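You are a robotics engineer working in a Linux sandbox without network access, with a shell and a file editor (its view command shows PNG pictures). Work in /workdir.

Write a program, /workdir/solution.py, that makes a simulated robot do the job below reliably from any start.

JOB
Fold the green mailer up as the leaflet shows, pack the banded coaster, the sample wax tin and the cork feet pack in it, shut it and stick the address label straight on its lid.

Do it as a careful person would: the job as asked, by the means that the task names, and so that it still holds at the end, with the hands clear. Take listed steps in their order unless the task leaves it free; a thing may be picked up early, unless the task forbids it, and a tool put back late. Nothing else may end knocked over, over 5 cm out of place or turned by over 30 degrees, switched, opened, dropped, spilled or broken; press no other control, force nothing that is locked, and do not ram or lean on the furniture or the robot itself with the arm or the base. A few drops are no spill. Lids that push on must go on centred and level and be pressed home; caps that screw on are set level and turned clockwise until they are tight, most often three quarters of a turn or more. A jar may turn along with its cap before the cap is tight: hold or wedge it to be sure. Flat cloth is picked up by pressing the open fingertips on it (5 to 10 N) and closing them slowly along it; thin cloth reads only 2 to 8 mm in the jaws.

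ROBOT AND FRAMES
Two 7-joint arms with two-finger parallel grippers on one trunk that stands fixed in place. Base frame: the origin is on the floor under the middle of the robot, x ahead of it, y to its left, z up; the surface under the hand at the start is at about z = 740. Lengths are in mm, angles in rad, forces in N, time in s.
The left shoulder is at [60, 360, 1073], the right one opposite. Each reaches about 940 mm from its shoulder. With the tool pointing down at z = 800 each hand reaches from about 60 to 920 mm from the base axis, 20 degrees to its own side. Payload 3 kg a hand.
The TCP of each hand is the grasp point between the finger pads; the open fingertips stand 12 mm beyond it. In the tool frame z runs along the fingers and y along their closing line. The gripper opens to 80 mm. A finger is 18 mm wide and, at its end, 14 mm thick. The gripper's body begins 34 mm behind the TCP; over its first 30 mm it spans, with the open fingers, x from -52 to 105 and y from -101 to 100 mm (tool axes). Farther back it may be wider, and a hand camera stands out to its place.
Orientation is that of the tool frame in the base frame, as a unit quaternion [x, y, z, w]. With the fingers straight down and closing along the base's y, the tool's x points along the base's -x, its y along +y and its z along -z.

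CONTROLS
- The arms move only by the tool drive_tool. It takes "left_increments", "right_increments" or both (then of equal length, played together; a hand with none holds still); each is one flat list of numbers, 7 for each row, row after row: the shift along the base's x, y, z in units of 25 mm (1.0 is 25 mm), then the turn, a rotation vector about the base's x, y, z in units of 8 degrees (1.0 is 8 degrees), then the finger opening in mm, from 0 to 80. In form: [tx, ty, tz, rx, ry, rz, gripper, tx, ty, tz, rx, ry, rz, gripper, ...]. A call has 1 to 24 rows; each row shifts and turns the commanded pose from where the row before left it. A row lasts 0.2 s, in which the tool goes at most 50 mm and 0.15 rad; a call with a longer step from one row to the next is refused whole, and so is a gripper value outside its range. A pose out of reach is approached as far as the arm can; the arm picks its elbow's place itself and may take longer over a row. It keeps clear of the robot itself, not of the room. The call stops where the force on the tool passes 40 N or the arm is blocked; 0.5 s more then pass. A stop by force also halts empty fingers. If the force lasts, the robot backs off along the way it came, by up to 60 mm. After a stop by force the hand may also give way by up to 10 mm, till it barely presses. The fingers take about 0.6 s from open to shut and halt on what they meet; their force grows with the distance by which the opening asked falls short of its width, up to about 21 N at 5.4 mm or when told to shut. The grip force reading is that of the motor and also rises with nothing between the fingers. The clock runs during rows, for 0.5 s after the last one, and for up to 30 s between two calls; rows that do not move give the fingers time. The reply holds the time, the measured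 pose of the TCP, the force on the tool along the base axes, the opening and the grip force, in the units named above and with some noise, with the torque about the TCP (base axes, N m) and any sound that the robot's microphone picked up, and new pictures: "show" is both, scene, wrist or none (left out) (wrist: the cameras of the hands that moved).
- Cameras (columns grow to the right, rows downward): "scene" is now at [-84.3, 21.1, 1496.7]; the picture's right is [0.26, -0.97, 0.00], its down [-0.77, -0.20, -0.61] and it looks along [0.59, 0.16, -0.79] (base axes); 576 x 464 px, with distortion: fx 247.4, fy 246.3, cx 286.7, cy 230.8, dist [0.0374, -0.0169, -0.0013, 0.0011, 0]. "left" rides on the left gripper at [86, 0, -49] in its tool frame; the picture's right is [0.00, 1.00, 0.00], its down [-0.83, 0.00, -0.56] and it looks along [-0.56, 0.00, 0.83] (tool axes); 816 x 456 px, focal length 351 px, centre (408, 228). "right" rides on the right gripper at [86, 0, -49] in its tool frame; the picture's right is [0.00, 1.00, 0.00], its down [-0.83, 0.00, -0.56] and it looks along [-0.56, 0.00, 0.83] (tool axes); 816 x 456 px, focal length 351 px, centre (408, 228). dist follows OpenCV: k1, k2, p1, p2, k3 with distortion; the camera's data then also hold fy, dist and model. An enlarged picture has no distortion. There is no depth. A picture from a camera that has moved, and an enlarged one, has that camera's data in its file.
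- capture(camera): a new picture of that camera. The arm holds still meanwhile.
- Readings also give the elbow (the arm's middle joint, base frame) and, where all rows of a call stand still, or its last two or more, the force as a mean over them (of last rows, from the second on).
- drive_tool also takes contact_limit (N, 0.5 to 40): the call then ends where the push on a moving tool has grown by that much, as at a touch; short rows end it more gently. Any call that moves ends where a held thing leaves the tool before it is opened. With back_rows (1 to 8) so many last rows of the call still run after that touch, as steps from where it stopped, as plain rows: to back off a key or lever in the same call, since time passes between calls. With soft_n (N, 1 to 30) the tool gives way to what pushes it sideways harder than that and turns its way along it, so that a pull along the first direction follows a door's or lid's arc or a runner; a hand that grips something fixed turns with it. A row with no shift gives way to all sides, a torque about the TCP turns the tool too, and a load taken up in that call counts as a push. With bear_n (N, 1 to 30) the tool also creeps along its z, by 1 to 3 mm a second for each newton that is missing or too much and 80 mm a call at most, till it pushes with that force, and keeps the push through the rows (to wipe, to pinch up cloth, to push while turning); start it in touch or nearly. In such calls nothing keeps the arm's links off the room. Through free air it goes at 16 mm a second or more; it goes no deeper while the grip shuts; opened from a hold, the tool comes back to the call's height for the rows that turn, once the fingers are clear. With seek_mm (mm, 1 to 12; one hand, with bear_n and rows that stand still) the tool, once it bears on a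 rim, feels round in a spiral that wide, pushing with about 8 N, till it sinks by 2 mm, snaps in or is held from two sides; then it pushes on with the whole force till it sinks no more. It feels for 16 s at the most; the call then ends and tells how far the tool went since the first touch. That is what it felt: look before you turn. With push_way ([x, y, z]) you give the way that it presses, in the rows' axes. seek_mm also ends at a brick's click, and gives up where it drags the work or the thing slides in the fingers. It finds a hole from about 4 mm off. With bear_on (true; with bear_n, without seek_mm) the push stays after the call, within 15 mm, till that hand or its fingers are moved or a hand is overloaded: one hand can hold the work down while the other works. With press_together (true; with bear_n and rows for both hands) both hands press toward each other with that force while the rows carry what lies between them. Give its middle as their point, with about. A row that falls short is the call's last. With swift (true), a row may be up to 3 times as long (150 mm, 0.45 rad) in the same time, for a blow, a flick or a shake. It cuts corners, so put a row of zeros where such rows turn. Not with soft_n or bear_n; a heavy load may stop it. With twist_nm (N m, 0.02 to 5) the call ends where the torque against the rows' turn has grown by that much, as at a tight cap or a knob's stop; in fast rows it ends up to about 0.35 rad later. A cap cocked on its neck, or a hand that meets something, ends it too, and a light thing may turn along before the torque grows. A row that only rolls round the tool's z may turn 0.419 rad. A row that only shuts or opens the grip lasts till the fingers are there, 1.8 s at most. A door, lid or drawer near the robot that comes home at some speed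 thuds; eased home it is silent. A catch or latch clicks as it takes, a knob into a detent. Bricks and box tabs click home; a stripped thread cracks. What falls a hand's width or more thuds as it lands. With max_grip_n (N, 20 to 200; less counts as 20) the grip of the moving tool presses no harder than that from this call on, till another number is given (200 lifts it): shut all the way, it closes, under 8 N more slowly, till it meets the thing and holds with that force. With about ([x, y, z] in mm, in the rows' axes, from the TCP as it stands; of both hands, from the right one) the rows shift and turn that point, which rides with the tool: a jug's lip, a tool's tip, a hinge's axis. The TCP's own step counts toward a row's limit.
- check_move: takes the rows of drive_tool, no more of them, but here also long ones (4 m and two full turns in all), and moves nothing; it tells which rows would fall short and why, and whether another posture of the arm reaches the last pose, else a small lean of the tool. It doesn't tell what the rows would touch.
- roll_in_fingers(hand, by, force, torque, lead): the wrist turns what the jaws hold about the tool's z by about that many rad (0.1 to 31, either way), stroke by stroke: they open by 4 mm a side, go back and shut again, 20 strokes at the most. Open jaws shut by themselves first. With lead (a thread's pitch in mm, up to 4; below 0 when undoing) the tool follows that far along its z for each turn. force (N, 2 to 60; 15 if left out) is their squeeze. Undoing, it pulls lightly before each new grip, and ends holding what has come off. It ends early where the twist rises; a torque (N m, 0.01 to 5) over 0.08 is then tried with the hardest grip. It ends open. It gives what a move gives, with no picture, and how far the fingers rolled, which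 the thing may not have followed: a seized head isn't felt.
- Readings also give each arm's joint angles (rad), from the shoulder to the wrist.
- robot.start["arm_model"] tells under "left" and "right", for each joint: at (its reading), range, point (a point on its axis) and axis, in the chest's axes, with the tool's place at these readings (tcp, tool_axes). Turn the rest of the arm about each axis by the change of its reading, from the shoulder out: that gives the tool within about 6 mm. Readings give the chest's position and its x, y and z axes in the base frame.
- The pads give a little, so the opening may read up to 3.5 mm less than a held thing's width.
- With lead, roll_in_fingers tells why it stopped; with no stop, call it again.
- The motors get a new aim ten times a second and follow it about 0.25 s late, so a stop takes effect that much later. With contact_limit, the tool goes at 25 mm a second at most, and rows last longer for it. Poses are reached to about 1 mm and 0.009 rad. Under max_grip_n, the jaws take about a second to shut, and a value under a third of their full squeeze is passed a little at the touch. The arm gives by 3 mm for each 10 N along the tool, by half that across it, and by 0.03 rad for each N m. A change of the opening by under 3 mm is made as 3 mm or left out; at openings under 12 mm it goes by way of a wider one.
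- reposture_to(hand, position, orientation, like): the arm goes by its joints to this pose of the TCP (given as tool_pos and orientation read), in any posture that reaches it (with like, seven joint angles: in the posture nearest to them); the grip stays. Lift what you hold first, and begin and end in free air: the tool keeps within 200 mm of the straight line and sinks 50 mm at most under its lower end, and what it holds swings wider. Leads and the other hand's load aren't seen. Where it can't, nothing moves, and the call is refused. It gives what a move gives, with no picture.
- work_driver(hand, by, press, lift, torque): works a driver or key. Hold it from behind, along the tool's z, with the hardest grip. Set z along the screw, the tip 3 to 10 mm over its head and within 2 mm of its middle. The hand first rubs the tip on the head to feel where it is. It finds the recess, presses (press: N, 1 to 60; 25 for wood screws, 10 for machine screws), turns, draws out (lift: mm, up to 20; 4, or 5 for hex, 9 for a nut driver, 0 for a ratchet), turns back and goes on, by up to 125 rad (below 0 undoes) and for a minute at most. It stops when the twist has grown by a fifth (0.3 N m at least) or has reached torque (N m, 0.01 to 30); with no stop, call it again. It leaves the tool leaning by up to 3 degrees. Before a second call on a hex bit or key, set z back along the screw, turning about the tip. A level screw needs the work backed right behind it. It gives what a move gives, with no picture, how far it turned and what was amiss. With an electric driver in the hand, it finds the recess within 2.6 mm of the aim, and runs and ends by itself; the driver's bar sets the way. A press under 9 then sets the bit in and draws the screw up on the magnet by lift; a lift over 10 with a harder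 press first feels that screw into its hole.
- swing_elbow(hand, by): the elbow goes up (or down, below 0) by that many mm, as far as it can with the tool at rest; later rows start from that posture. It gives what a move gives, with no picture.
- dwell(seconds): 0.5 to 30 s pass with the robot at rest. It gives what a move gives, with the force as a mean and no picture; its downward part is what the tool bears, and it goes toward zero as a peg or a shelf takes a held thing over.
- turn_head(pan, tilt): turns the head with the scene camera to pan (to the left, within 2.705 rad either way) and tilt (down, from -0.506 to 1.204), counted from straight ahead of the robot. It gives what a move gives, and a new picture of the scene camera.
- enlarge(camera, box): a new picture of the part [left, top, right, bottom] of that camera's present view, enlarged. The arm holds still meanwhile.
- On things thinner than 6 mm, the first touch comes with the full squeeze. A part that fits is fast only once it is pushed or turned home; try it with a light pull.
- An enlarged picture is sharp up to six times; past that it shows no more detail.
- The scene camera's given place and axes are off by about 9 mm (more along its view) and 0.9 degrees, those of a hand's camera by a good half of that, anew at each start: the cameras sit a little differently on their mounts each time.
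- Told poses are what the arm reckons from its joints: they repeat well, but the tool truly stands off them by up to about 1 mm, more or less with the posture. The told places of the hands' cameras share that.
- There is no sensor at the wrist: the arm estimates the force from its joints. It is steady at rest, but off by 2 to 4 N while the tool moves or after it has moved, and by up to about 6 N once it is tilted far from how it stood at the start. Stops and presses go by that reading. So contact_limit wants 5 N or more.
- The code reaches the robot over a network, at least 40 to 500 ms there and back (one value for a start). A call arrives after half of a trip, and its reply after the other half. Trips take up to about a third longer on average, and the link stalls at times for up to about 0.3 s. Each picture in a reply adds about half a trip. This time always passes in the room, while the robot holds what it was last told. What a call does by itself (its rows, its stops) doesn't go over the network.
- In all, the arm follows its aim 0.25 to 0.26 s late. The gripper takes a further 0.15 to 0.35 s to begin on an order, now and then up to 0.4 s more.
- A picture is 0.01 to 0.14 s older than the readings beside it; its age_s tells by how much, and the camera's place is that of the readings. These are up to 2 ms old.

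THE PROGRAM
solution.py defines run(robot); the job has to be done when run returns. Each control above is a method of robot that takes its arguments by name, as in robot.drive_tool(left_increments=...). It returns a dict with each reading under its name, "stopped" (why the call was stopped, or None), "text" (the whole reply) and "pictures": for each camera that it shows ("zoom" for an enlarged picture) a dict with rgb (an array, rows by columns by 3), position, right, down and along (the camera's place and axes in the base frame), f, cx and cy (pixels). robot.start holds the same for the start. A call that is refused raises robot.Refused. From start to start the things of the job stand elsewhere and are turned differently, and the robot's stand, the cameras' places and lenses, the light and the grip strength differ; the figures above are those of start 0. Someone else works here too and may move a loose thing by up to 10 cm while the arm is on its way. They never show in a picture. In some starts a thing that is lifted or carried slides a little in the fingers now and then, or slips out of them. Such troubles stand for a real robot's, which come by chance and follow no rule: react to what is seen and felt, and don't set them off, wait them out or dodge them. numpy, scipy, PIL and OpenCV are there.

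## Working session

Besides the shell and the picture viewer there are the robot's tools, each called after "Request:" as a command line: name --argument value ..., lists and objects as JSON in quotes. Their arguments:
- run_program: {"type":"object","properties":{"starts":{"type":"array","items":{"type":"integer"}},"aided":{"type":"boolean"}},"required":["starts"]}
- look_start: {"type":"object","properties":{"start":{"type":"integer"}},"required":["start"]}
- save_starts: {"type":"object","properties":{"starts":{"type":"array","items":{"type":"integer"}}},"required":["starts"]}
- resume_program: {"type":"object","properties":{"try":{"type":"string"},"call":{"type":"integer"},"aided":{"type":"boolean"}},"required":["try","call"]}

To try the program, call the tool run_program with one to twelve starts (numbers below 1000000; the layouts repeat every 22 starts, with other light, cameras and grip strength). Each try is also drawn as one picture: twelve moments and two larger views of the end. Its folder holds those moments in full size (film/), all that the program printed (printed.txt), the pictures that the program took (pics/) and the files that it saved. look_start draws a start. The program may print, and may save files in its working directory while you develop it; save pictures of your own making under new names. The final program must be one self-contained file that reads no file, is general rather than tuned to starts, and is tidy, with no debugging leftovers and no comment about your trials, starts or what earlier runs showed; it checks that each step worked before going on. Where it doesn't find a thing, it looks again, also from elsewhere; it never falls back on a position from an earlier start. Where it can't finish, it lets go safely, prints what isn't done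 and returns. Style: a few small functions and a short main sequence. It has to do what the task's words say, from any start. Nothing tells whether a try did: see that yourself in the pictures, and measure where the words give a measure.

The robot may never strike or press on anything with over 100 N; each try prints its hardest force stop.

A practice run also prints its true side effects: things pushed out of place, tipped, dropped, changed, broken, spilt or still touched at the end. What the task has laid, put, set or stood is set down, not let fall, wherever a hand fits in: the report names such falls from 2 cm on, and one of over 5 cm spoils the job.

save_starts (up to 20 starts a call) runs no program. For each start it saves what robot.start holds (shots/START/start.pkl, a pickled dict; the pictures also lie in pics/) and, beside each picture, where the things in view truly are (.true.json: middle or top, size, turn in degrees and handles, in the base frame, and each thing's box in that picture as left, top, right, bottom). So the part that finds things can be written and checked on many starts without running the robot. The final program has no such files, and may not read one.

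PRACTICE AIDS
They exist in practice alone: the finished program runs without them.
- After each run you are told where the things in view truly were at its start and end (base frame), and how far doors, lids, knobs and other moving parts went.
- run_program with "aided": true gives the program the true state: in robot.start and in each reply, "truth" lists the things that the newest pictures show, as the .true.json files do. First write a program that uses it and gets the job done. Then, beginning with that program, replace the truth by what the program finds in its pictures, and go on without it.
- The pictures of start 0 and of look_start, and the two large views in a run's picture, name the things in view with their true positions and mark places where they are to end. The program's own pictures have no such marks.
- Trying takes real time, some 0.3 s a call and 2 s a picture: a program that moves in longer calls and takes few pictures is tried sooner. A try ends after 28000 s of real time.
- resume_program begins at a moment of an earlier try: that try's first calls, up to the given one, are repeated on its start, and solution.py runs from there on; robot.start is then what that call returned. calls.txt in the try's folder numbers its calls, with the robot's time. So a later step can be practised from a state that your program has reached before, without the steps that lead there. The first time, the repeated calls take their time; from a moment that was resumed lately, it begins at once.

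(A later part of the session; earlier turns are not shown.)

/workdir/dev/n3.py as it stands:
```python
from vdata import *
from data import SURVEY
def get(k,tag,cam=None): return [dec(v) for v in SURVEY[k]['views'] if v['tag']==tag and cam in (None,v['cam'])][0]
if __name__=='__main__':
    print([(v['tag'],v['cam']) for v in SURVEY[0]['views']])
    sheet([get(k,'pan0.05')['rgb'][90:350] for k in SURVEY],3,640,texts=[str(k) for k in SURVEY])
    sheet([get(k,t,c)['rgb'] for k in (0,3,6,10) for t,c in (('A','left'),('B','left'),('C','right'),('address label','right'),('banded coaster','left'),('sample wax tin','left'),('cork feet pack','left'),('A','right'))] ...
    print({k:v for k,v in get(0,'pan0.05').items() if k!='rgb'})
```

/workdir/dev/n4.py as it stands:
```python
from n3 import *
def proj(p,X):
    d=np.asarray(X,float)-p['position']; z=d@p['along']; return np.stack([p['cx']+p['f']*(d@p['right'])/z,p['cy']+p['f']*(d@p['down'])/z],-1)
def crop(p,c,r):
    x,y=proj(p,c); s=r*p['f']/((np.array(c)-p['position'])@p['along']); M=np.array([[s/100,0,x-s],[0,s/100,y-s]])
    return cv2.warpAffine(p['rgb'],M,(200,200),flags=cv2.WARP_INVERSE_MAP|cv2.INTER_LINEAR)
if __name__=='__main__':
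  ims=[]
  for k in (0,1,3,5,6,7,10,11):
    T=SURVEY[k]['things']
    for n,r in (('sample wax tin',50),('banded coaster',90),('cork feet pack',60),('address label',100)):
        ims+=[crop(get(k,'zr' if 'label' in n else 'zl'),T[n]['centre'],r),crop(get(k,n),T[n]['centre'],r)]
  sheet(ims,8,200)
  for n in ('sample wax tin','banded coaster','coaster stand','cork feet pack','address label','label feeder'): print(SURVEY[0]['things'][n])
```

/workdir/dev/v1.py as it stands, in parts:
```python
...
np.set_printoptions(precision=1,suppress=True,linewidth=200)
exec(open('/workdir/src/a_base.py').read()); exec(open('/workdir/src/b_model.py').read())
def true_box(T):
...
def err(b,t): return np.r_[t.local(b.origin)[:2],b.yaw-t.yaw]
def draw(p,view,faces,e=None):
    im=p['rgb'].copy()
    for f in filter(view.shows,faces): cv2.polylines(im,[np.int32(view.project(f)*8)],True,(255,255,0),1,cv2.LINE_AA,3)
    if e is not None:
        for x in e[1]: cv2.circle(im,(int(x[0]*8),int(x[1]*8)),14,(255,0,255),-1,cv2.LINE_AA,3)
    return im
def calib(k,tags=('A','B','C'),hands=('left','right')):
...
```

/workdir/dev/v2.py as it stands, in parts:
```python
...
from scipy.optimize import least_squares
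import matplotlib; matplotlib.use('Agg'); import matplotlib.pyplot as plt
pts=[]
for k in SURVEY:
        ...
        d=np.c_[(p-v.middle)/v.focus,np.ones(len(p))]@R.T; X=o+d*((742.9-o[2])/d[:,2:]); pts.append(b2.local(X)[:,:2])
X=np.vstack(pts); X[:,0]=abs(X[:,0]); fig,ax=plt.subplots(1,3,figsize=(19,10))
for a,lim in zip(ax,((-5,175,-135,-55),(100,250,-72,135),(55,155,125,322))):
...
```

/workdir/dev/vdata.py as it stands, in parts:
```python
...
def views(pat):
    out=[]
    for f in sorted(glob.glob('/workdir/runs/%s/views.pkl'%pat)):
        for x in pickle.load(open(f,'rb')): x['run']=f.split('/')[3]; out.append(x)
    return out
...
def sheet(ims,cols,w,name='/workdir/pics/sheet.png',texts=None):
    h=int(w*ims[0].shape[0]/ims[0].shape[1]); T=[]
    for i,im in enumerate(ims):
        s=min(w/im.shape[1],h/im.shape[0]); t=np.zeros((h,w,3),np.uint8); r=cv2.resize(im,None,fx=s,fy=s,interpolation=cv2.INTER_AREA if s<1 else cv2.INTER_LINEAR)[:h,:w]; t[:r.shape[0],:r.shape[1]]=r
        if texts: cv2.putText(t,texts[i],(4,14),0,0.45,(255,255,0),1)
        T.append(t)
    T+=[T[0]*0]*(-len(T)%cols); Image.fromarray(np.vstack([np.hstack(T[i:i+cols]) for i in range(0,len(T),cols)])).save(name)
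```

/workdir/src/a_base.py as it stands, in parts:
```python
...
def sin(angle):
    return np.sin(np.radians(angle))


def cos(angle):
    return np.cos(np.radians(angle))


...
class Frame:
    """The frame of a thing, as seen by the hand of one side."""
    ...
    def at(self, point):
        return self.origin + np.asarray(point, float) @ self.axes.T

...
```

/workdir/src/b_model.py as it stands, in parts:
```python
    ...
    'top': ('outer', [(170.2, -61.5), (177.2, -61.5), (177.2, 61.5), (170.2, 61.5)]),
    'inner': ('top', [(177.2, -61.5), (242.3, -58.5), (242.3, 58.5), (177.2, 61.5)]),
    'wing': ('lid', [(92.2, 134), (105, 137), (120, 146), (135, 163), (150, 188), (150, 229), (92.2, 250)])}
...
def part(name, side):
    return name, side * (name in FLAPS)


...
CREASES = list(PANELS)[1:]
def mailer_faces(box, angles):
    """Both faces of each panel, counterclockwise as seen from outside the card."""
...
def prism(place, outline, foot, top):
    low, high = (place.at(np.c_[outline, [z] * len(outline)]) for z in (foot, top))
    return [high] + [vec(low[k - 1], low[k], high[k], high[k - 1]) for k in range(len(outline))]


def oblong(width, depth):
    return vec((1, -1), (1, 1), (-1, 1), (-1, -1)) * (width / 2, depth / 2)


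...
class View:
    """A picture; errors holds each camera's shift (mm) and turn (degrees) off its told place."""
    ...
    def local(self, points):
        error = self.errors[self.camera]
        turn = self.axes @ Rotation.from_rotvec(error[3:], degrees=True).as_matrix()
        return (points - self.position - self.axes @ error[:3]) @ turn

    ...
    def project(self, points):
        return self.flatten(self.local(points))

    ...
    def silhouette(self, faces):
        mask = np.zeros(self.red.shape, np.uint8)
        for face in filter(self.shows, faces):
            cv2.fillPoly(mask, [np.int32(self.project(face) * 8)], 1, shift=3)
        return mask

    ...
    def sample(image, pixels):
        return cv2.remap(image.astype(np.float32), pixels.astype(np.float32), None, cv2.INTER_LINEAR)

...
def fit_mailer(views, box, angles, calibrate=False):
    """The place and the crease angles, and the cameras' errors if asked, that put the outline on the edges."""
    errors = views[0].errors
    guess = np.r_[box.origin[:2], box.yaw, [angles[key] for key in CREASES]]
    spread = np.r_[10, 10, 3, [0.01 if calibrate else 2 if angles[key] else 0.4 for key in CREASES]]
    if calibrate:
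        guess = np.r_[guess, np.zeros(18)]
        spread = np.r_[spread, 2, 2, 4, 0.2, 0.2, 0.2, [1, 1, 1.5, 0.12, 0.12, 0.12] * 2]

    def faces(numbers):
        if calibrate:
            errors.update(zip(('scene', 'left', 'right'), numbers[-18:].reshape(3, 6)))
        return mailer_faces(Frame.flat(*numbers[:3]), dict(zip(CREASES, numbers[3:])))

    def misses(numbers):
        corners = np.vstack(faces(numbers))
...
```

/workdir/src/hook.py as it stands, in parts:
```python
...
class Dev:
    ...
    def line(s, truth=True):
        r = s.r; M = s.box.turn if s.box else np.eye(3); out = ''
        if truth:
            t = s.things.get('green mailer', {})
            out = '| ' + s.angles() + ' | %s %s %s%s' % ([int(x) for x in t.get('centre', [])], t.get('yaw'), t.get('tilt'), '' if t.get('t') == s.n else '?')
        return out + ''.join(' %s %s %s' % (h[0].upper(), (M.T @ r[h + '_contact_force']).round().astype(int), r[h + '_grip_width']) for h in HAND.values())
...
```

View /workdir/pics/a.png

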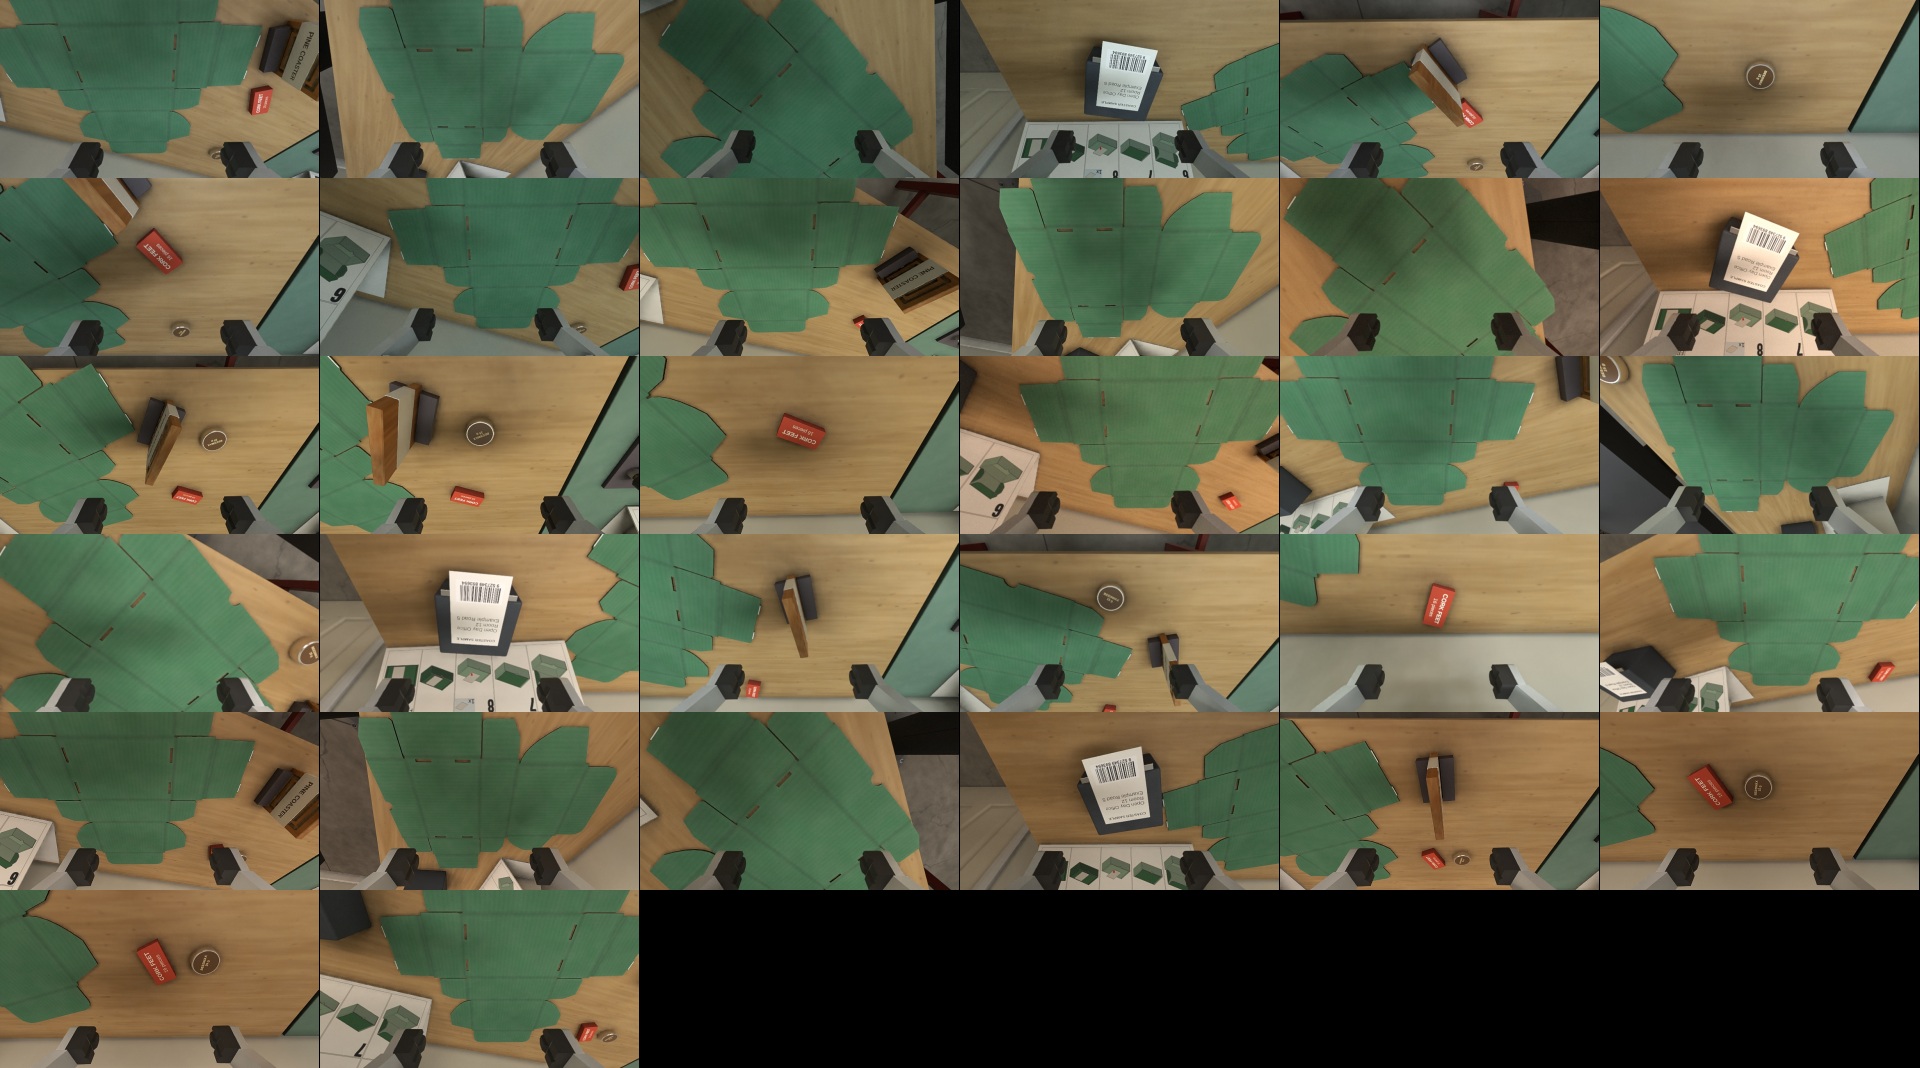

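```bash
cd /workdir/dev; python3 - <<'E'
s=open('v2.py').read()
s=s.replace("import matplotlib; matplotlib.use('Agg'); import matplotlib.pyplot as plt\n","")
s=s[:s.index("X=np.vstack(pts)")]+'''X=np.vstack(pts); X[:,0]=abs(X[:,0]); np.save('/tmp/outline.npy',X)
im=np.full((1300,1900,3),255,np.uint8); f=lambda p:np.int32(np.c_[(np.array(p)[:,1]+140)*4,(np.array(p)[:,0]+10)*4.0])
for u in range(0,260,10): cv2.line(im,*f([(u,-140),(u,330)]),(220,220,220)); cv2.putText(im,str(u),f([(u,-140)])[0],0,.4,(0,0,0))
for v in range(-130,330,10): cv2.line(im,*f([(-10,v),(260,v)]),(220,220,220)); cv2.putText(im,str(v),f([(-5,v)])[0],0,.35,(0,0,0))
for x,y in f(X): im[y,x]=(0,0,255)
for _,o in PANELS.values(): cv2.polylines(im,[f(o)],True,(255,0,0))
Image.fromarray(im[:1060]).save('/workdir/pics/a.png')
'''
open('v2.py','w').write(s)
E
python3 v2.py
```

```text
0 [0.1 0.7 0.8] [-4.3 12.7 -7.8] [-1.  -1.6 -0.4] 0.32
1 [-0.5 -1.1 -0.1] [ 2.3 -1.2  8.2] [-0.8 -0.3 -0.3] 0.22
2 [-0.3 -0.5 -0.4] [ 8.3 15.5 15. ] [-1.1 -0.2 -0.6] 0.25
3 [-0.4  0.1  0.2] [-2.9  6.5  2.7] [-1.3 -0.2 -0. ] 0.24
4 [-0.2  0.4  0. ] [9.3 3.7 1.9] [-1.2 -0.6 -0.6] 0.25
5 [ 0.2 -0.3  0. ] [ 0.2  4.7 -2.9] [-1.9 -0.4 -0.5] 0.22
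6 [-0.3 -0.7 -0.1] [ 3.8 -2.  13.8] [-0.7 -0.4 -0.7] 0.23
7 [ 0.2 -0.4  0.3] [11.3 -6.9 -1.8] [-0.6 -0.8 -0.4] 0.24
8 [ 0.9  0.1 -0. ] [8.4 7.7 2.8] [-1.2 -0.3 -0.8] 0.22
9 [-0.2  0.1  0.1] [  0.3   0.6 -14.7] [-0.4 -0.5  1. ] 0.21
10 [-0.   0.4  0.1] [19.1  3.   6.1] [-1.3 -0.1 -0.1] 0.22
11 [ 0.1 -0.8 -0.2] [  9.  -11.1  -1.2] [-0.9  0.3  0.5] 0.30
```

View /workdir/pics/a.png

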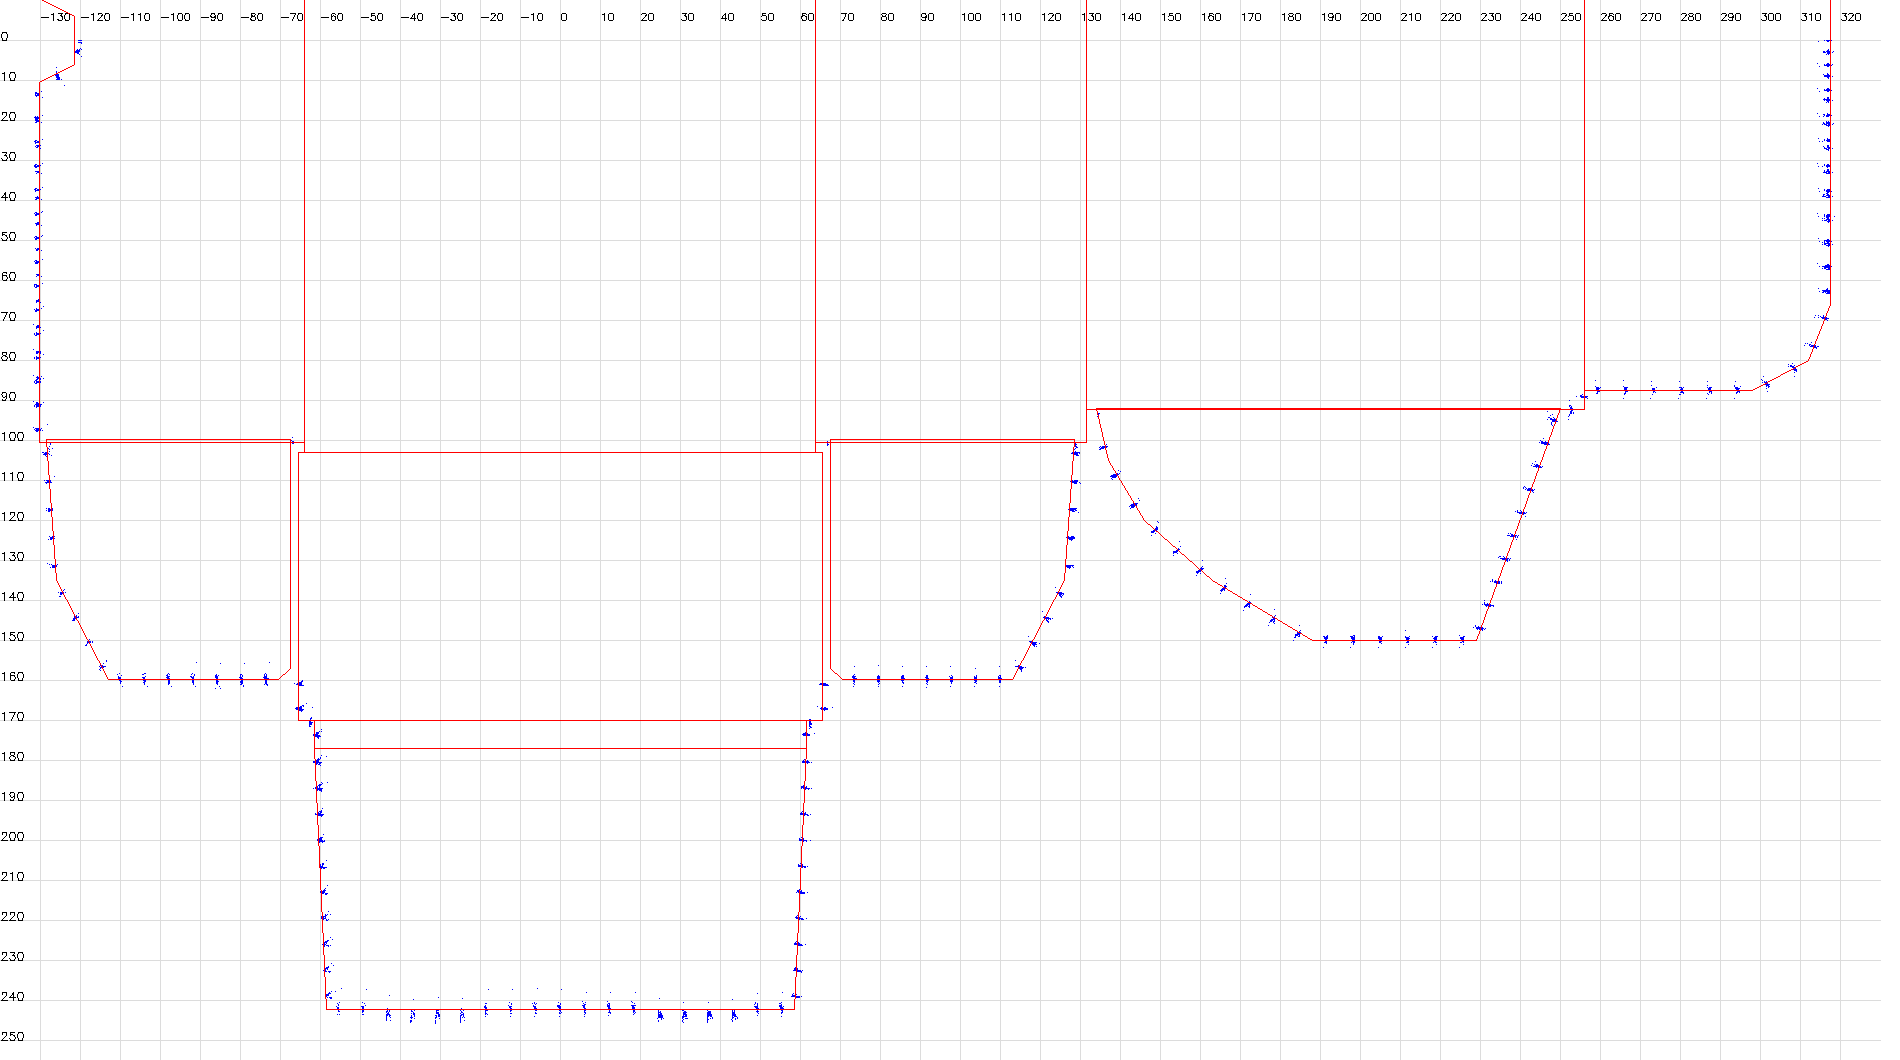

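```bash
cd /workdir; python3 - <<'E'
s=open('src/b_model.py').read()
s=s.replace("spread = np.r_[spread, 2, 2, 4, 0.2, 0.2, 0.2, [1, 1, 1.5, 0.12, 0.12, 0.12] * 2]","spread = np.r_[spread, 3, 3, 6, 0.3, 0.3, 0.3, [1.5, 1.5, 4, 0.15, 0.15, 0.15] * 2]")
s=s.replace("(242.3, -58.5), (242.3, 58.5), (177.2, 61.5)]),","(242.3, -58.5), (243.2, -40), (242, 0), (243.2, 40), (242.3, 58.5),\n                      (177.2, 61.5)]),")
open('src/b_model.py','w').write(s)
E
cd dev; cat > v3.py <<'E'
from v1 import *
for k in (0,11,9,2):
    T=true_box(SURVEY[k]['things']); E,Vs,P,b,b0,flat,s,s2=calib(k)
    b2,ang,doubt,edges,m=fit_mailer(Vs,b,flat,True); i=np.cumsum([len(e[0]) for e in edges])[:-1]
    print(k,err(b2,T),doubt[:3].round(2).tolist(),['%.2f/%.2f'%(np.median(x),np.median(abs(x))) for x in np.split(m,i)],[p['age_s'] for p in P])
    for v in Vs: print('   ',err(fit_mailer([v],b2,flat)[0],b2),end='')
    print()
    if k==0: sheet([draw(p,v,mailer_faces(b2,ang),e) for p,v,e in zip(P,Vs,edges)][1:],2,900)
E
python3 v3.py
```

```text
0 [-0.5  0.6  0.2] [0.12, 0.11, 0.06] ['-0.05/0.27', '0.15/0.26', '-0.07/0.45', '-0.33/0.39', '-0.15/0.42', '0.30/1.02', '-0.21/0.41'] [0.033, 0.047, 0.042, 0.03, 0.046, 0.054, 0.039]
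    [-0.   0.2 -0. ]    [-0.3 -0.  -0. ]    [ 1.  -0.1  0. ]    [-0.6 -0.1 -0. ]    [-0.1  1.   0.1]    [ 2.   0.4 -0. ]    [ 0.1 -0.3  0.1]
11 [ 0.  -0.8 -0.3] [0.11, 0.11, 0.06] ['-0.01/0.25', '0.16/0.27', '-0.22/0.39', '0.00/0.49', '0.21/0.37', '-0.23/0.35', '-0.22/0.33'] [0.022, 0.035, 0.048, 0.034, 0.028, 0.048, 0.051]
    [0.1 0.1 0. ]    [0.4 0.1 0. ]    [0.6 0.8 0.1]    [ 0.2 -0.4 -0. ]    [-0.3 -0.2 -0. ]    [-0.5  0.3 -0.1]    [-0.1  0.2 -0. ]
9 [-0.4 -0.1 -0.2] [0.12, 0.12, 0.07] ['0.01/0.18', '0.07/0.21', '-0.14/0.25', '-0.08/0.19', '-0.02/0.26', '-0.14/0.40', '0.11/0.27'] [0.054, 0.04, 0.052, 0.021, 0.039, 0.027, 0.044]
    [-0.1  0.  -0. ]    [-0.2 -0.1 -0. ]    [ 0.3 -0.1  0. ]    [-0.  -0.1 -0. ]    [-0.5  0.6  0.1]    [-0.2  1.4 -0.1]    [-0.1  0.5 -0. ]
2 [-0.1 -0.4 -0.1] [0.1, 0.1, 0.06] ['-0.02/0.16', '-0.03/0.24', '0.05/0.25', '-0.37/0.47', '0.18/0.28', '-0.21/0.38', '-0.37/0.48'] [0.044, 0.045, 0.029, 0.051, 0.022, 0.039, 0.028]
    [0.  0.1 0. ]    [ 0.3  0.4 -0. ]    [-0.   0.3  0.1]    [ 0.2 -0.6 -0.1]    [ 0.3  0.  -0. ]    [-0.5 -0.3 -0.2]    [ 0.1 -0.3  0.1]
```

View /workdir/pics/sheet.png

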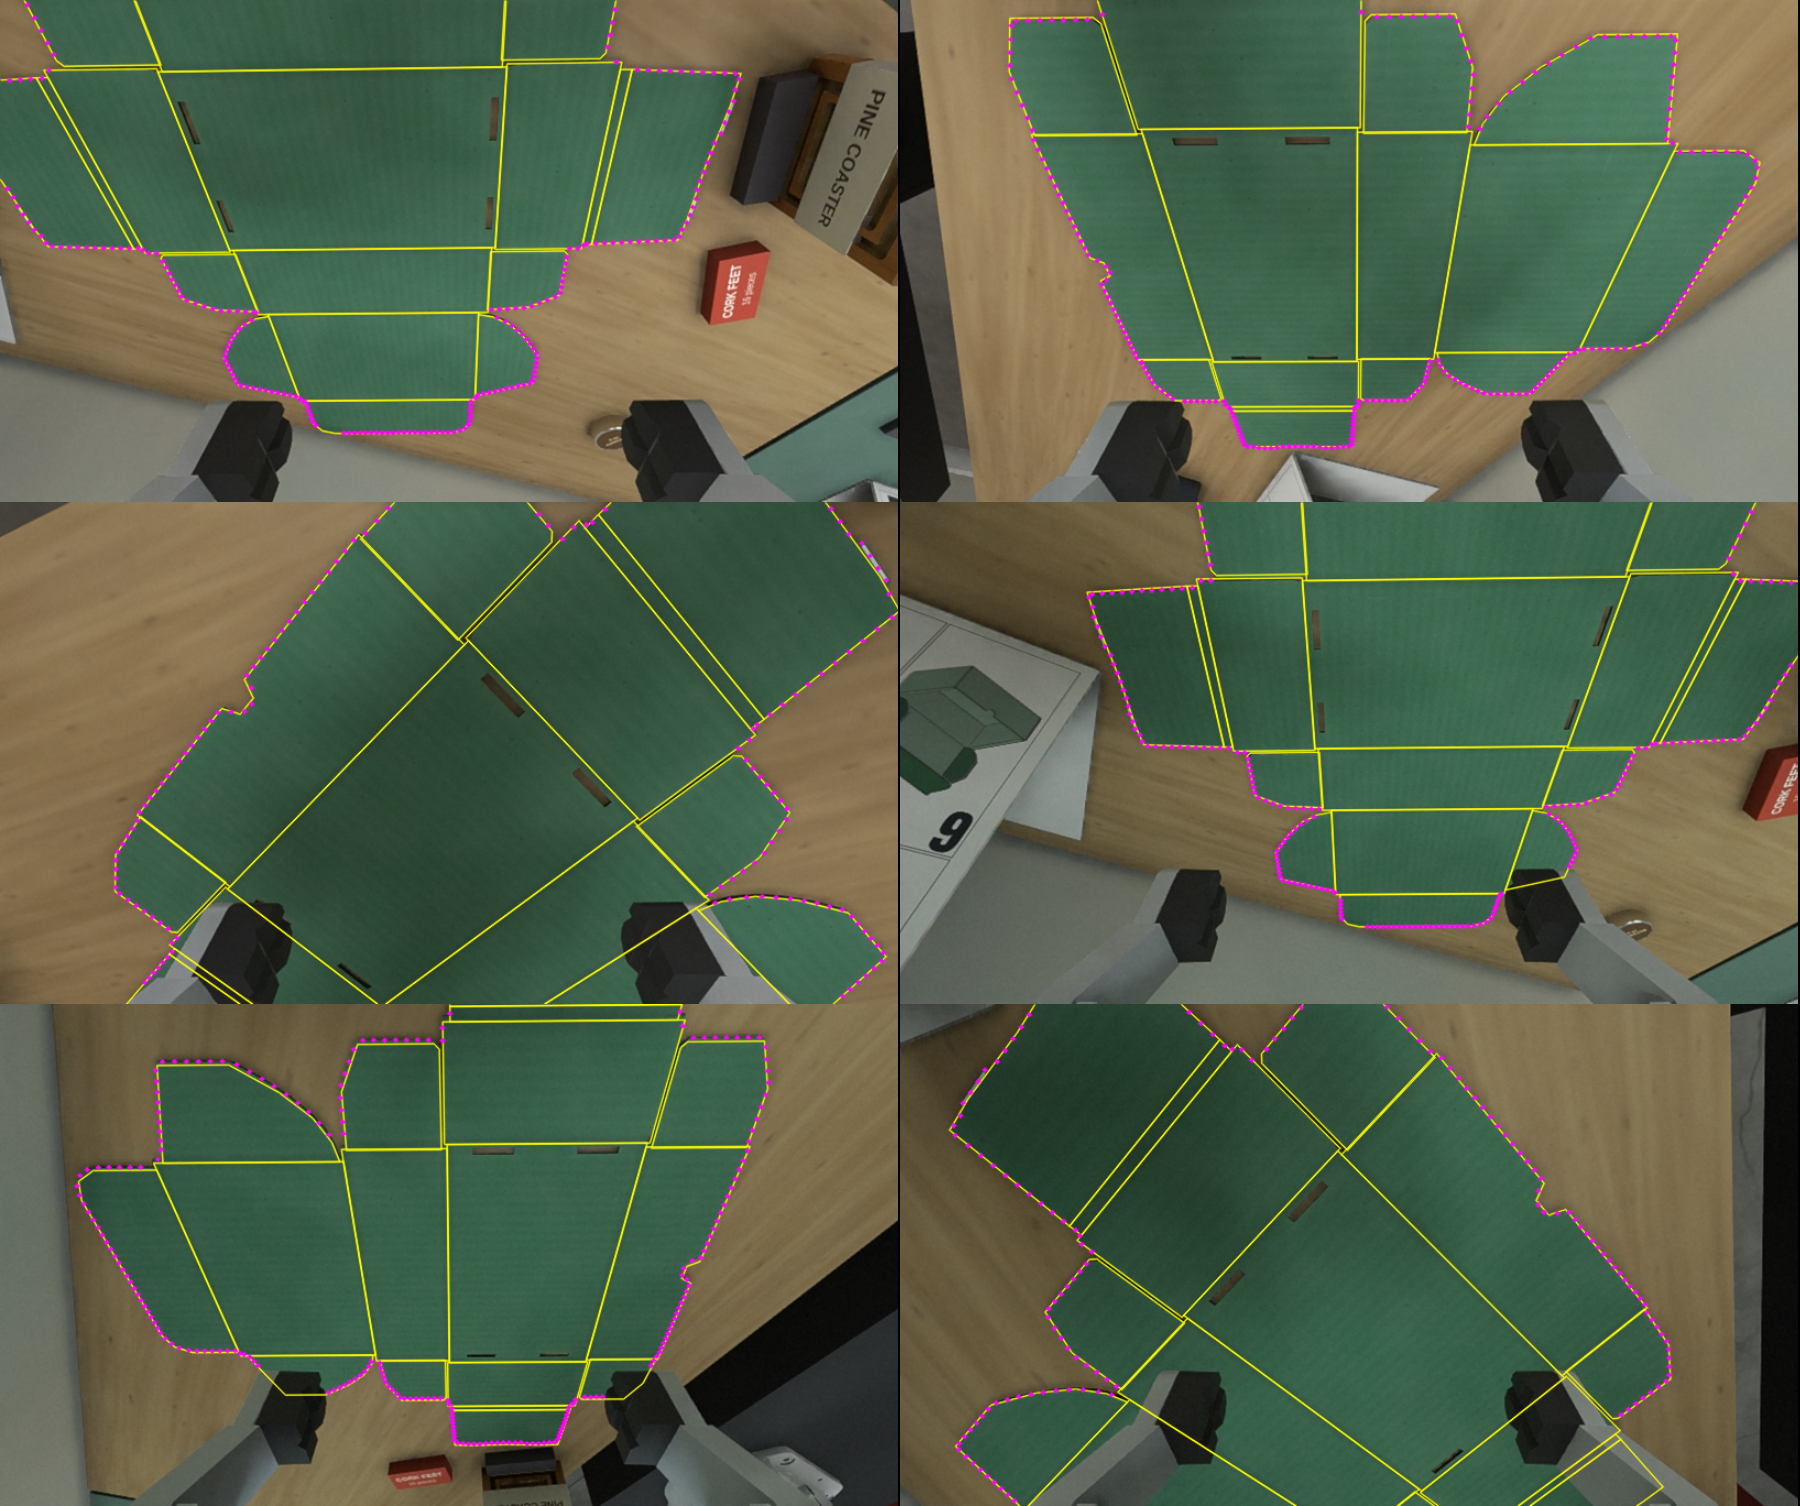

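```bash
cd /workdir; ls -d runs/06[56]*; cd dev; cat > v4.py <<'E'
from v1 import *
NAME={k:(('','right ','left ')[k[1]]+dict(front='front wall',back='back wall',lid='lid',tuck='tuck flap',front_ear='front ear',back_ear='back ear',outer='outer wall',top='wall top',inner='inner wall',wing='lid wing')[k[0]]) for k in CREASES}
def misfit(view,faces,box):
    mask=view.silhouette(faces); s=view.focus/view.local(box.origin)[2]; k=np.ones((2*int(4*s)+1,)*2,np.uint8)
    green=cv2.morphologyEx(view.green.astype(np.uint8),cv2.MORPH_OPEN,np.ones((3,3)))
    n,lab=cv2.connectedComponents(green); mine=np.isin(lab,lab[(mask>0)&(green>0)])
    wood=cv2.morphologyEx(view.wood.astype(np.uint8),cv2.MORPH_OPEN,k)
    return int((mine&(cv2.dilate(mask,k)==0)).sum()/s/s),int((wood&cv2.erode(mask,k)).sum()/s/s)
if __name__=='__main__':
  for k,V in ((1,views('102_start1')[:4]+views('105_*')[1:3]+views('106_*')[1:]+views('107_*')[1:2]+views('109_*')[1:]),(9,views('102_start9')[:6])):
    E,Vs,P,b,b0,flat,s,s2=calib(k); fit_mailer(Vs,b,flat,True); A=dict(flat); ims=[]; rng=np.random.default_rng(0)
    for x in V:
        for n,a in x['angles'].items(): A[part(n,x['side'])]=a
        P=[dec(x['pics'][c]) for c in ('zoom','left','right') if c in x['pics']]; Vs=[View(p,c,E) for p,c in zip(P,['scene']+[c for c in ('left','right') if c in x['pics']])]
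        T=true_box(x['things']); g=Frame.flat(*(T.origin[:2]+rng.normal(0,5,2)),T.yaw+rng.normal(0,1.5)); t0=time.time()
        b,ang,doubt,edges,m=fit_mailer(Vs,g,A); F=mailer_faces(b,ang)
        print(x['run'][:3],x['call'],x['where'][0][0][:9] if x['where'] else '',err(b,T),doubt[:3],[len(e[0]) for e in edges],'%.2f'%np.median(abs(m)),misfit(Vs[0],F,b),' '.join('%s=%.0f(%s)'%(''.join(w[0] for w in NAME[c].split()).upper(),ang[c],'%.0f'%x['things'][NAME[c]]['now'] if NAME[c] in x['things'] else '') for c,d in zip(CREASES,doubt[3:]) if A[c] and d<1.2))
        ims.append(draw(P[0],Vs[0],F,edges[0]))
    if k==1: sheet(ims[1:21],4,470)
E
python3 v4.py
```

```text
runs/065_start5
runs/066_start0
runs/066_start11
runs/066_start2
runs/066_start23
runs/066_start25
runs/066_start28
runs/066_start30
runs/066_start32
runs/066_start4
runs/066_start7
runs/066_start9
102 3  [-2.8 -7.2  1. ] [0.2 0.2 0. ] [282] 0.17 (0, 0) 
102 48 raise_wal [-3.1  3.   0.6] [0.2 0.2 0.1] [193] 0.85 (489, 721) BW=71()
102 54 prepare_s [-2.2 12.7 -0.8] [0.3 0.5 0.1] [55, 61] 0.88 (4771, 1286) FW=75(77) BW=74(63)
102 79 prepare_s [-3.4 -7.3  1.3] [0.2 0.2 0.1] [270] 0.32 (0, 0) FW=60() BW=64() LBE=83()
105 19 prepare_s [-4.  -6.8  0.7] [0.2 0.2 0.1] [192, 41] 0.38 (0, 0) FW=76(77) BW=61(59)
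105 68 prepare_s [-4.6 -7.4  0.5] [0.2 0.3 0.1] [267] 0.54 (106, 118) FW=58() BW=62() LBE=90() ROW=45()
106 27 stand_wal [-1.2  7.7  2.3] [0.3 0.4 0.2] [104, 5] 0.83 (1932, 93) BW=96(92) RBE=86(89)
106 43 first_wal [7.8 0.3 3.3] [0.2 0.3 0.1] [30, 54, 100] 1.71 (881, 1123) FW=82(89) BW=90(92) ROW=40()
106 53 first_wal [ 0.7 -6.8  0.8] [0.2 0.3 0.1] [90, 62, 45] 1.21 (392, 560) FW=87(87) BW=92(92) RFE=83(89) ROW=80(84)
106 74 first_wal [-4.2 -7.6  0.6] [0.1 0.2 0.1] [172, 157] 0.65 (2, 44) FW=88(87) BW=87(88) ROW=90()
106 81 second_wa [-8.4 -7.8 -0. ] [0.2 0.3 0.1] [80, 106, 40] 0.80 (33, 86) FW=88(87) BW=89(88)
106 109 second_wa [-9.1  0.2  0.3] [0.2 0.2 0.1] [59, 72, 87] 0.76 (2, 0) FW=87(88) BW=86() LOW=95(87)
106 133 second_wa [-4.  -7.   1.3] [0.2 0.2 0.1] [240] 0.46 (0, 10) FW=89() BW=89() LOW=90() ROW=91()
107 77 pack [-3.  -6.9  1.3] [0.2 0.2 0.1] [252] 0.30 (0, 4464) FW=88() BW=89() LOW=89() RFE=87() RBE=87() ROW=85()
109 6 crease_li [-9.   0.4  0.3] [0.2 0.2 0.1] [100, 89] 0.38 (94, 614) FW=89(90) BW=93(89) LFE=88(90) LOW=93()
109 11 crease_li [-9.2 -0.   0.7] [0.2 0.2 0.2] [99, 83] 0.58 (126, 1060) FW=89(90) BW=93(89) LOW=93()
109 33 crease_li [-4.4 -7.4  0.5] [0.2 0.2 0.1] [242] 0.52 (0, 4357) FW=89() BW=90() LOW=90() LLW=95(94) ROW=91()
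109 39 crease_li [-2.5 -7.5  1.3] [0.2 0.2 0.2] [146, 68] 1.01 (0, 4385) FW=90(90) BW=90(90) RFE=88(90) RBE=88() ROW=91()
109 76 crease_li [-5.7 -5.8  0.6] [0.2 0.2 0.1] [303] 0.47 (0, 4407) BW=90() TF=55() LOW=89() LLW=94() ROW=89() RLW=91()
109 100 shut [-5.5 -6.2  1.3] [0.2 0.2 0.1] [282] 0.68 (0, 0) BW=91() TF=86() LOW=89() ROW=89()
109 129 label [-5.6 -5.7  0.7] [0.2 0.2 0.1] [238] 0.55 (0, 0) BW=90() LOW=90() ROW=89()
102 4  [-0.6 -0.4 -0.3] [0.2 0.2 0. ] [243] 0.14 (0, 0) 
102 50 raise_wal [ 0.2 -0.  -0.1] [0.1 0.2 0.1] [325] 0.27 (0, 0) FW=61() BW=65()
102 56 prepare_s [-0.3  0.2  0.1] [0.1 0.2 0.1] [208, 35] 0.30 (0, 0) FW=77(78) BW=64(64)
102 81 prepare_s [ 0.3  0.5 -0.3] [0.1 0.2 0.1] [322] 0.28 (207, 0) FW=61() BW=58()
102 87 prepare_s [ 0.3  0.5 -0.1] [0.2 0.2 0.1] [201, 39] 0.38 (0, 0) FW=77(78) BW=59(59)
102 125 prepare_s [-2.  -1.  -0.6] [0.2 0.2 0.1] [309] 0.60 (228, 5) FW=63() BW=68() ROW=24()
```

```bash
cd /workdir; cat > dev/things.py <<'E'
def spot(view, name, place, reach, turns=None, step=2):
    """Search a picture for a thing near the place; gives where it is and how well it fits."""
    rim = [(20 * cos(angle), 20 * sin(angle)) for angle in range(0, 360, 20)]
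    ground = np.median(view.red[view.wood]) if view.wood.any() else 128
    dark = (view.warmth < 0.25) & (view.blue < 0.62 * ground) & ~view.green
    if name == 'cork':
        likeness, size = 2.0 * (view.tint < -0.68) - 1, 55
        shape = lambda at: prism(at, oblong(36, 70), 0, 16)
    ...
E
cd dev; cat > v5.py <<'E'
from n4 import *
from v1 import *
# colour statistics of the things
for k in SURVEY:
    E,Vs,P,b,b0,flat,s,s2=calib(k); fit_mailer(Vs,b,flat,True); T=SURVEY[k]['things']; pickle.dump(E,open('/tmp/E%d.pkl'%k,'wb')); out=[]
    for cam in (0,1):
      out=[]
      for n,pts in (('cork feet pack',[(-30,14,16),(30,-14,16),(30,14,16),(-30,-14,16)]),('coaster stand',[(22,30,16),(22,-30,16),(22,0,16)]),('address label',[(30,0,75),(-30,-5,75),(30,30,75)]),('address label',[(50,20,75),(-50,20,75),(0,70,75)]),('sample wax tin',[(0,15,16),(0,-15,16),(12,12,16),(-12,-12,16),(-12,12,16)]),('sample wax tin',[(0,45,0),(0,-45,0),(45,0,0)])):
        p=get(k,('zr' if 'label' in n else 'zl') if cam==0 else n.replace('coaster stand','banded coaster')); v=View(p,p['cam'],E); F=Frame.flat(*T[n]['centre'][:2],T[n]['yaw']); px=v.project(F.at(pts))[None]
        g=np.median(v.red[v.wood]); m=lambda im: np.median(v.sample(im,px))
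        out.append('%5.2f %5.2f %4.2f %4.2f'%(m(v.tint),m(v.warmth),m(v.red)/g,m(v.blue)/g))
      print('%2d'%k,cam,' | '.join(out))
E
python3 v5.py
```

```text
 0 0 -0.78  1.04 1.15 0.38 | -0.02 -0.00 0.35 0.35 |  0.03 -0.02 1.64 1.67 |  0.11 -0.20 0.41 0.51 | -0.24  0.66 0.61 0.30 | -0.15  0.50 1.01 0.59
 0 1 -0.86  1.13 0.91 0.27 | -0.40  1.00 0.56 0.19 |  0.05 -0.02 1.40 1.43 |  0.13 -0.20 0.38 0.50 | -0.25  0.60 0.56 0.29 | -0.17  0.49 0.88 0.53
 1 0 -0.80  1.12 1.23 0.37 | -0.07  0.07 0.34 0.32 | -0.00  0.05 1.59 1.52 |  0.06 -0.10 0.41 0.46 | -0.21  0.50 0.59 0.34 | -0.21  0.60 0.88 0.47
 1 1 -0.91  1.22 1.01 0.27 | -0.10  0.17 0.19 0.15 |  0.01  0.03 1.52 1.48 |  0.09 -0.13 0.43 0.51 | -0.21  0.44 0.49 0.29 | -0.24  0.63 0.84 0.43
 2 0 -0.82  1.17 1.21 0.35 | -0.09  0.12 0.38 0.33 | -0.01  0.06 1.64 1.53 |  0.05 -0.07 0.43 0.47 | -0.31  0.81 0.60 0.25 | -0.21  0.64 0.99 0.51
 2 1 -0.92  1.29 0.95 0.23 | -0.12  0.18 0.26 0.21 | -0.02  0.08 1.52 1.39 |  0.05 -0.08 0.45 0.50 | -0.29  0.66 0.48 0.23 | -0.25  0.67 0.78 0.38
 3 0 -0.87  1.27 1.23 0.32 | -0.13  0.20 0.39 0.31 | -0.04  0.15 1.69 1.46 |  0.01  0.02 0.44 0.43 | -0.34  0.83 0.67 0.27 | -0.23  0.69 1.11 0.54
 3 1 -0.91  1.28 1.00 0.25 | -0.10  0.15 0.27 0.22 | -0.12  0.25 1.65 1.28 | -0.06  0.12 0.46 0.41 | -0.20  0.47 0.49 0.29 | -0.22  0.65 0.88 0.44
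 4 0 -0.89  1.28 1.26 0.32 | -0.13  0.22 0.36 0.28 | -0.05  0.14 1.55 1.34 |  0.01  0.01 0.40 0.39 | -0.36  0.90 0.65 0.24 | -0.24  0.70 1.08 0.51
 4 1 -0.95  1.35 0.97 0.23 | -0.49  1.22 0.55 0.14 | -0.04  0.14 1.50 1.30 |  0.01 -0.00 0.41 0.41 | -0.30  0.68 0.51 0.24 | -0.26  0.73 0.76 0.35
 5 0 -0.87  1.19 1.16 0.33 | -0.12  0.13 0.36 0.31 | -0.05  0.10 1.60 1.45 | -0.00 -0.04 0.41 0.43 | -0.32  0.69 0.62 0.30 | -0.23  0.62 0.98 0.50
 5 1 -0.93  1.25 1.10 0.29 | -0.13  0.21 0.26 0.20 | -0.06  0.13 1.29 1.13 |  0.00 -0.02 0.40 0.42 | -0.27  0.56 0.53 0.29 | -0.26  0.68 0.90 0.43
 6 0 -0.79  1.11 1.17 0.36 | -0.06  0.04 0.36 0.35 |  0.03 -0.01 1.54 1.55 |  0.11 -0.17 0.40 0.48 | -0.18  0.44 0.63 0.39 | -0.16  0.52 0.91 0.53
 6 1 -0.89  1.21 1.02 0.28 | -0.30  0.82 0.73 0.31 | -0.05  0.14 1.36 1.18 |  0.02 -0.02 0.40 0.42 | -0.18  0.42 0.53 0.33 | -0.17  0.53 0.79 0.42
 7 0 -0.79  1.13 1.24 0.37 | -0.07  0.12 0.35 0.31 |  0.01  0.05 1.55 1.48 |  0.07 -0.08 0.40 0.43 | -0.28  0.75 0.60 0.26 | -0.19  0.63 0.95 0.49
 7 1 -0.92  1.30 0.98 0.24 | -0.11  0.19 0.28 0.22 | -0.03  0.09 1.56 1.43 |  0.04 -0.06 0.42 0.46 | -0.29  0.73 0.52 0.23 | -0.24  0.68 0.90 0.43
 8 0 -0.84  1.16 1.09 0.31 | -0.09  0.10 0.34 0.31 | -0.02  0.06 1.60 1.50 |  0.03 -0.07 0.42 0.45 | -0.31  0.78 0.60 0.26 | -0.22  0.60 0.99 0.52
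 8 1 -0.90  1.21 1.02 0.27 | -0.06  0.09 0.23 0.20 | -0.01  0.05 1.34 1.28 |  0.05 -0.11 0.42 0.48 | -0.22  0.52 0.44 0.25 | -0.19  0.57 0.78 0.43
 9 0 -0.75  1.07 1.16 0.37 | -0.03  0.02 0.36 0.35 |  0.03 -0.01 1.54 1.55 |  0.11 -0.17 0.39 0.47 | -0.24  0.65 0.61 0.30 | -0.16  0.52 0.96 0.56
 9 1 -0.88  1.15 1.03 0.30 | -0.07  0.07 0.27 0.25 |  0.09 -0.11 1.55 1.74 |  0.17 -0.28 0.47 0.65 | -0.26  0.59 0.57 0.30 | -0.20  0.55 0.85 0.47
10 0 -0.85  1.22 1.15 0.31 | -0.13  0.17 0.36 0.29 | -0.04  0.11 1.49 1.34 |  0.02 -0.04 0.39 0.41 | -0.32  0.79 0.61 0.26 | -0.25  0.65 0.96 0.46
10 1 -0.99  1.38 1.04 0.23 | -0.18  0.27 0.31 0.22 | -0.06  0.15 1.58 1.35 |  0.01 -0.01 0.42 0.42 | -0.35  0.77 0.53 0.22 | -0.30  0.74 0.86 0.37
11 0 -0.77  1.05 1.09 0.36 | -0.08  0.03 0.32 0.31 |  0.00 -0.02 1.60 1.64 |  0.07 -0.19 0.40 0.49 | -0.25  0.54 0.60 0.34 | -0.18  0.48 1.00 0.60
11 1 -0.92  1.21 0.99 0.27 | -0.37  0.87 0.75 0.31 | -0.07  0.13 1.53 1.34 | -0.00 -0.04 0.43 0.46 | -0.27  0.57 0.55 0.29 | -0.22  0.56 0.85 0.46
```

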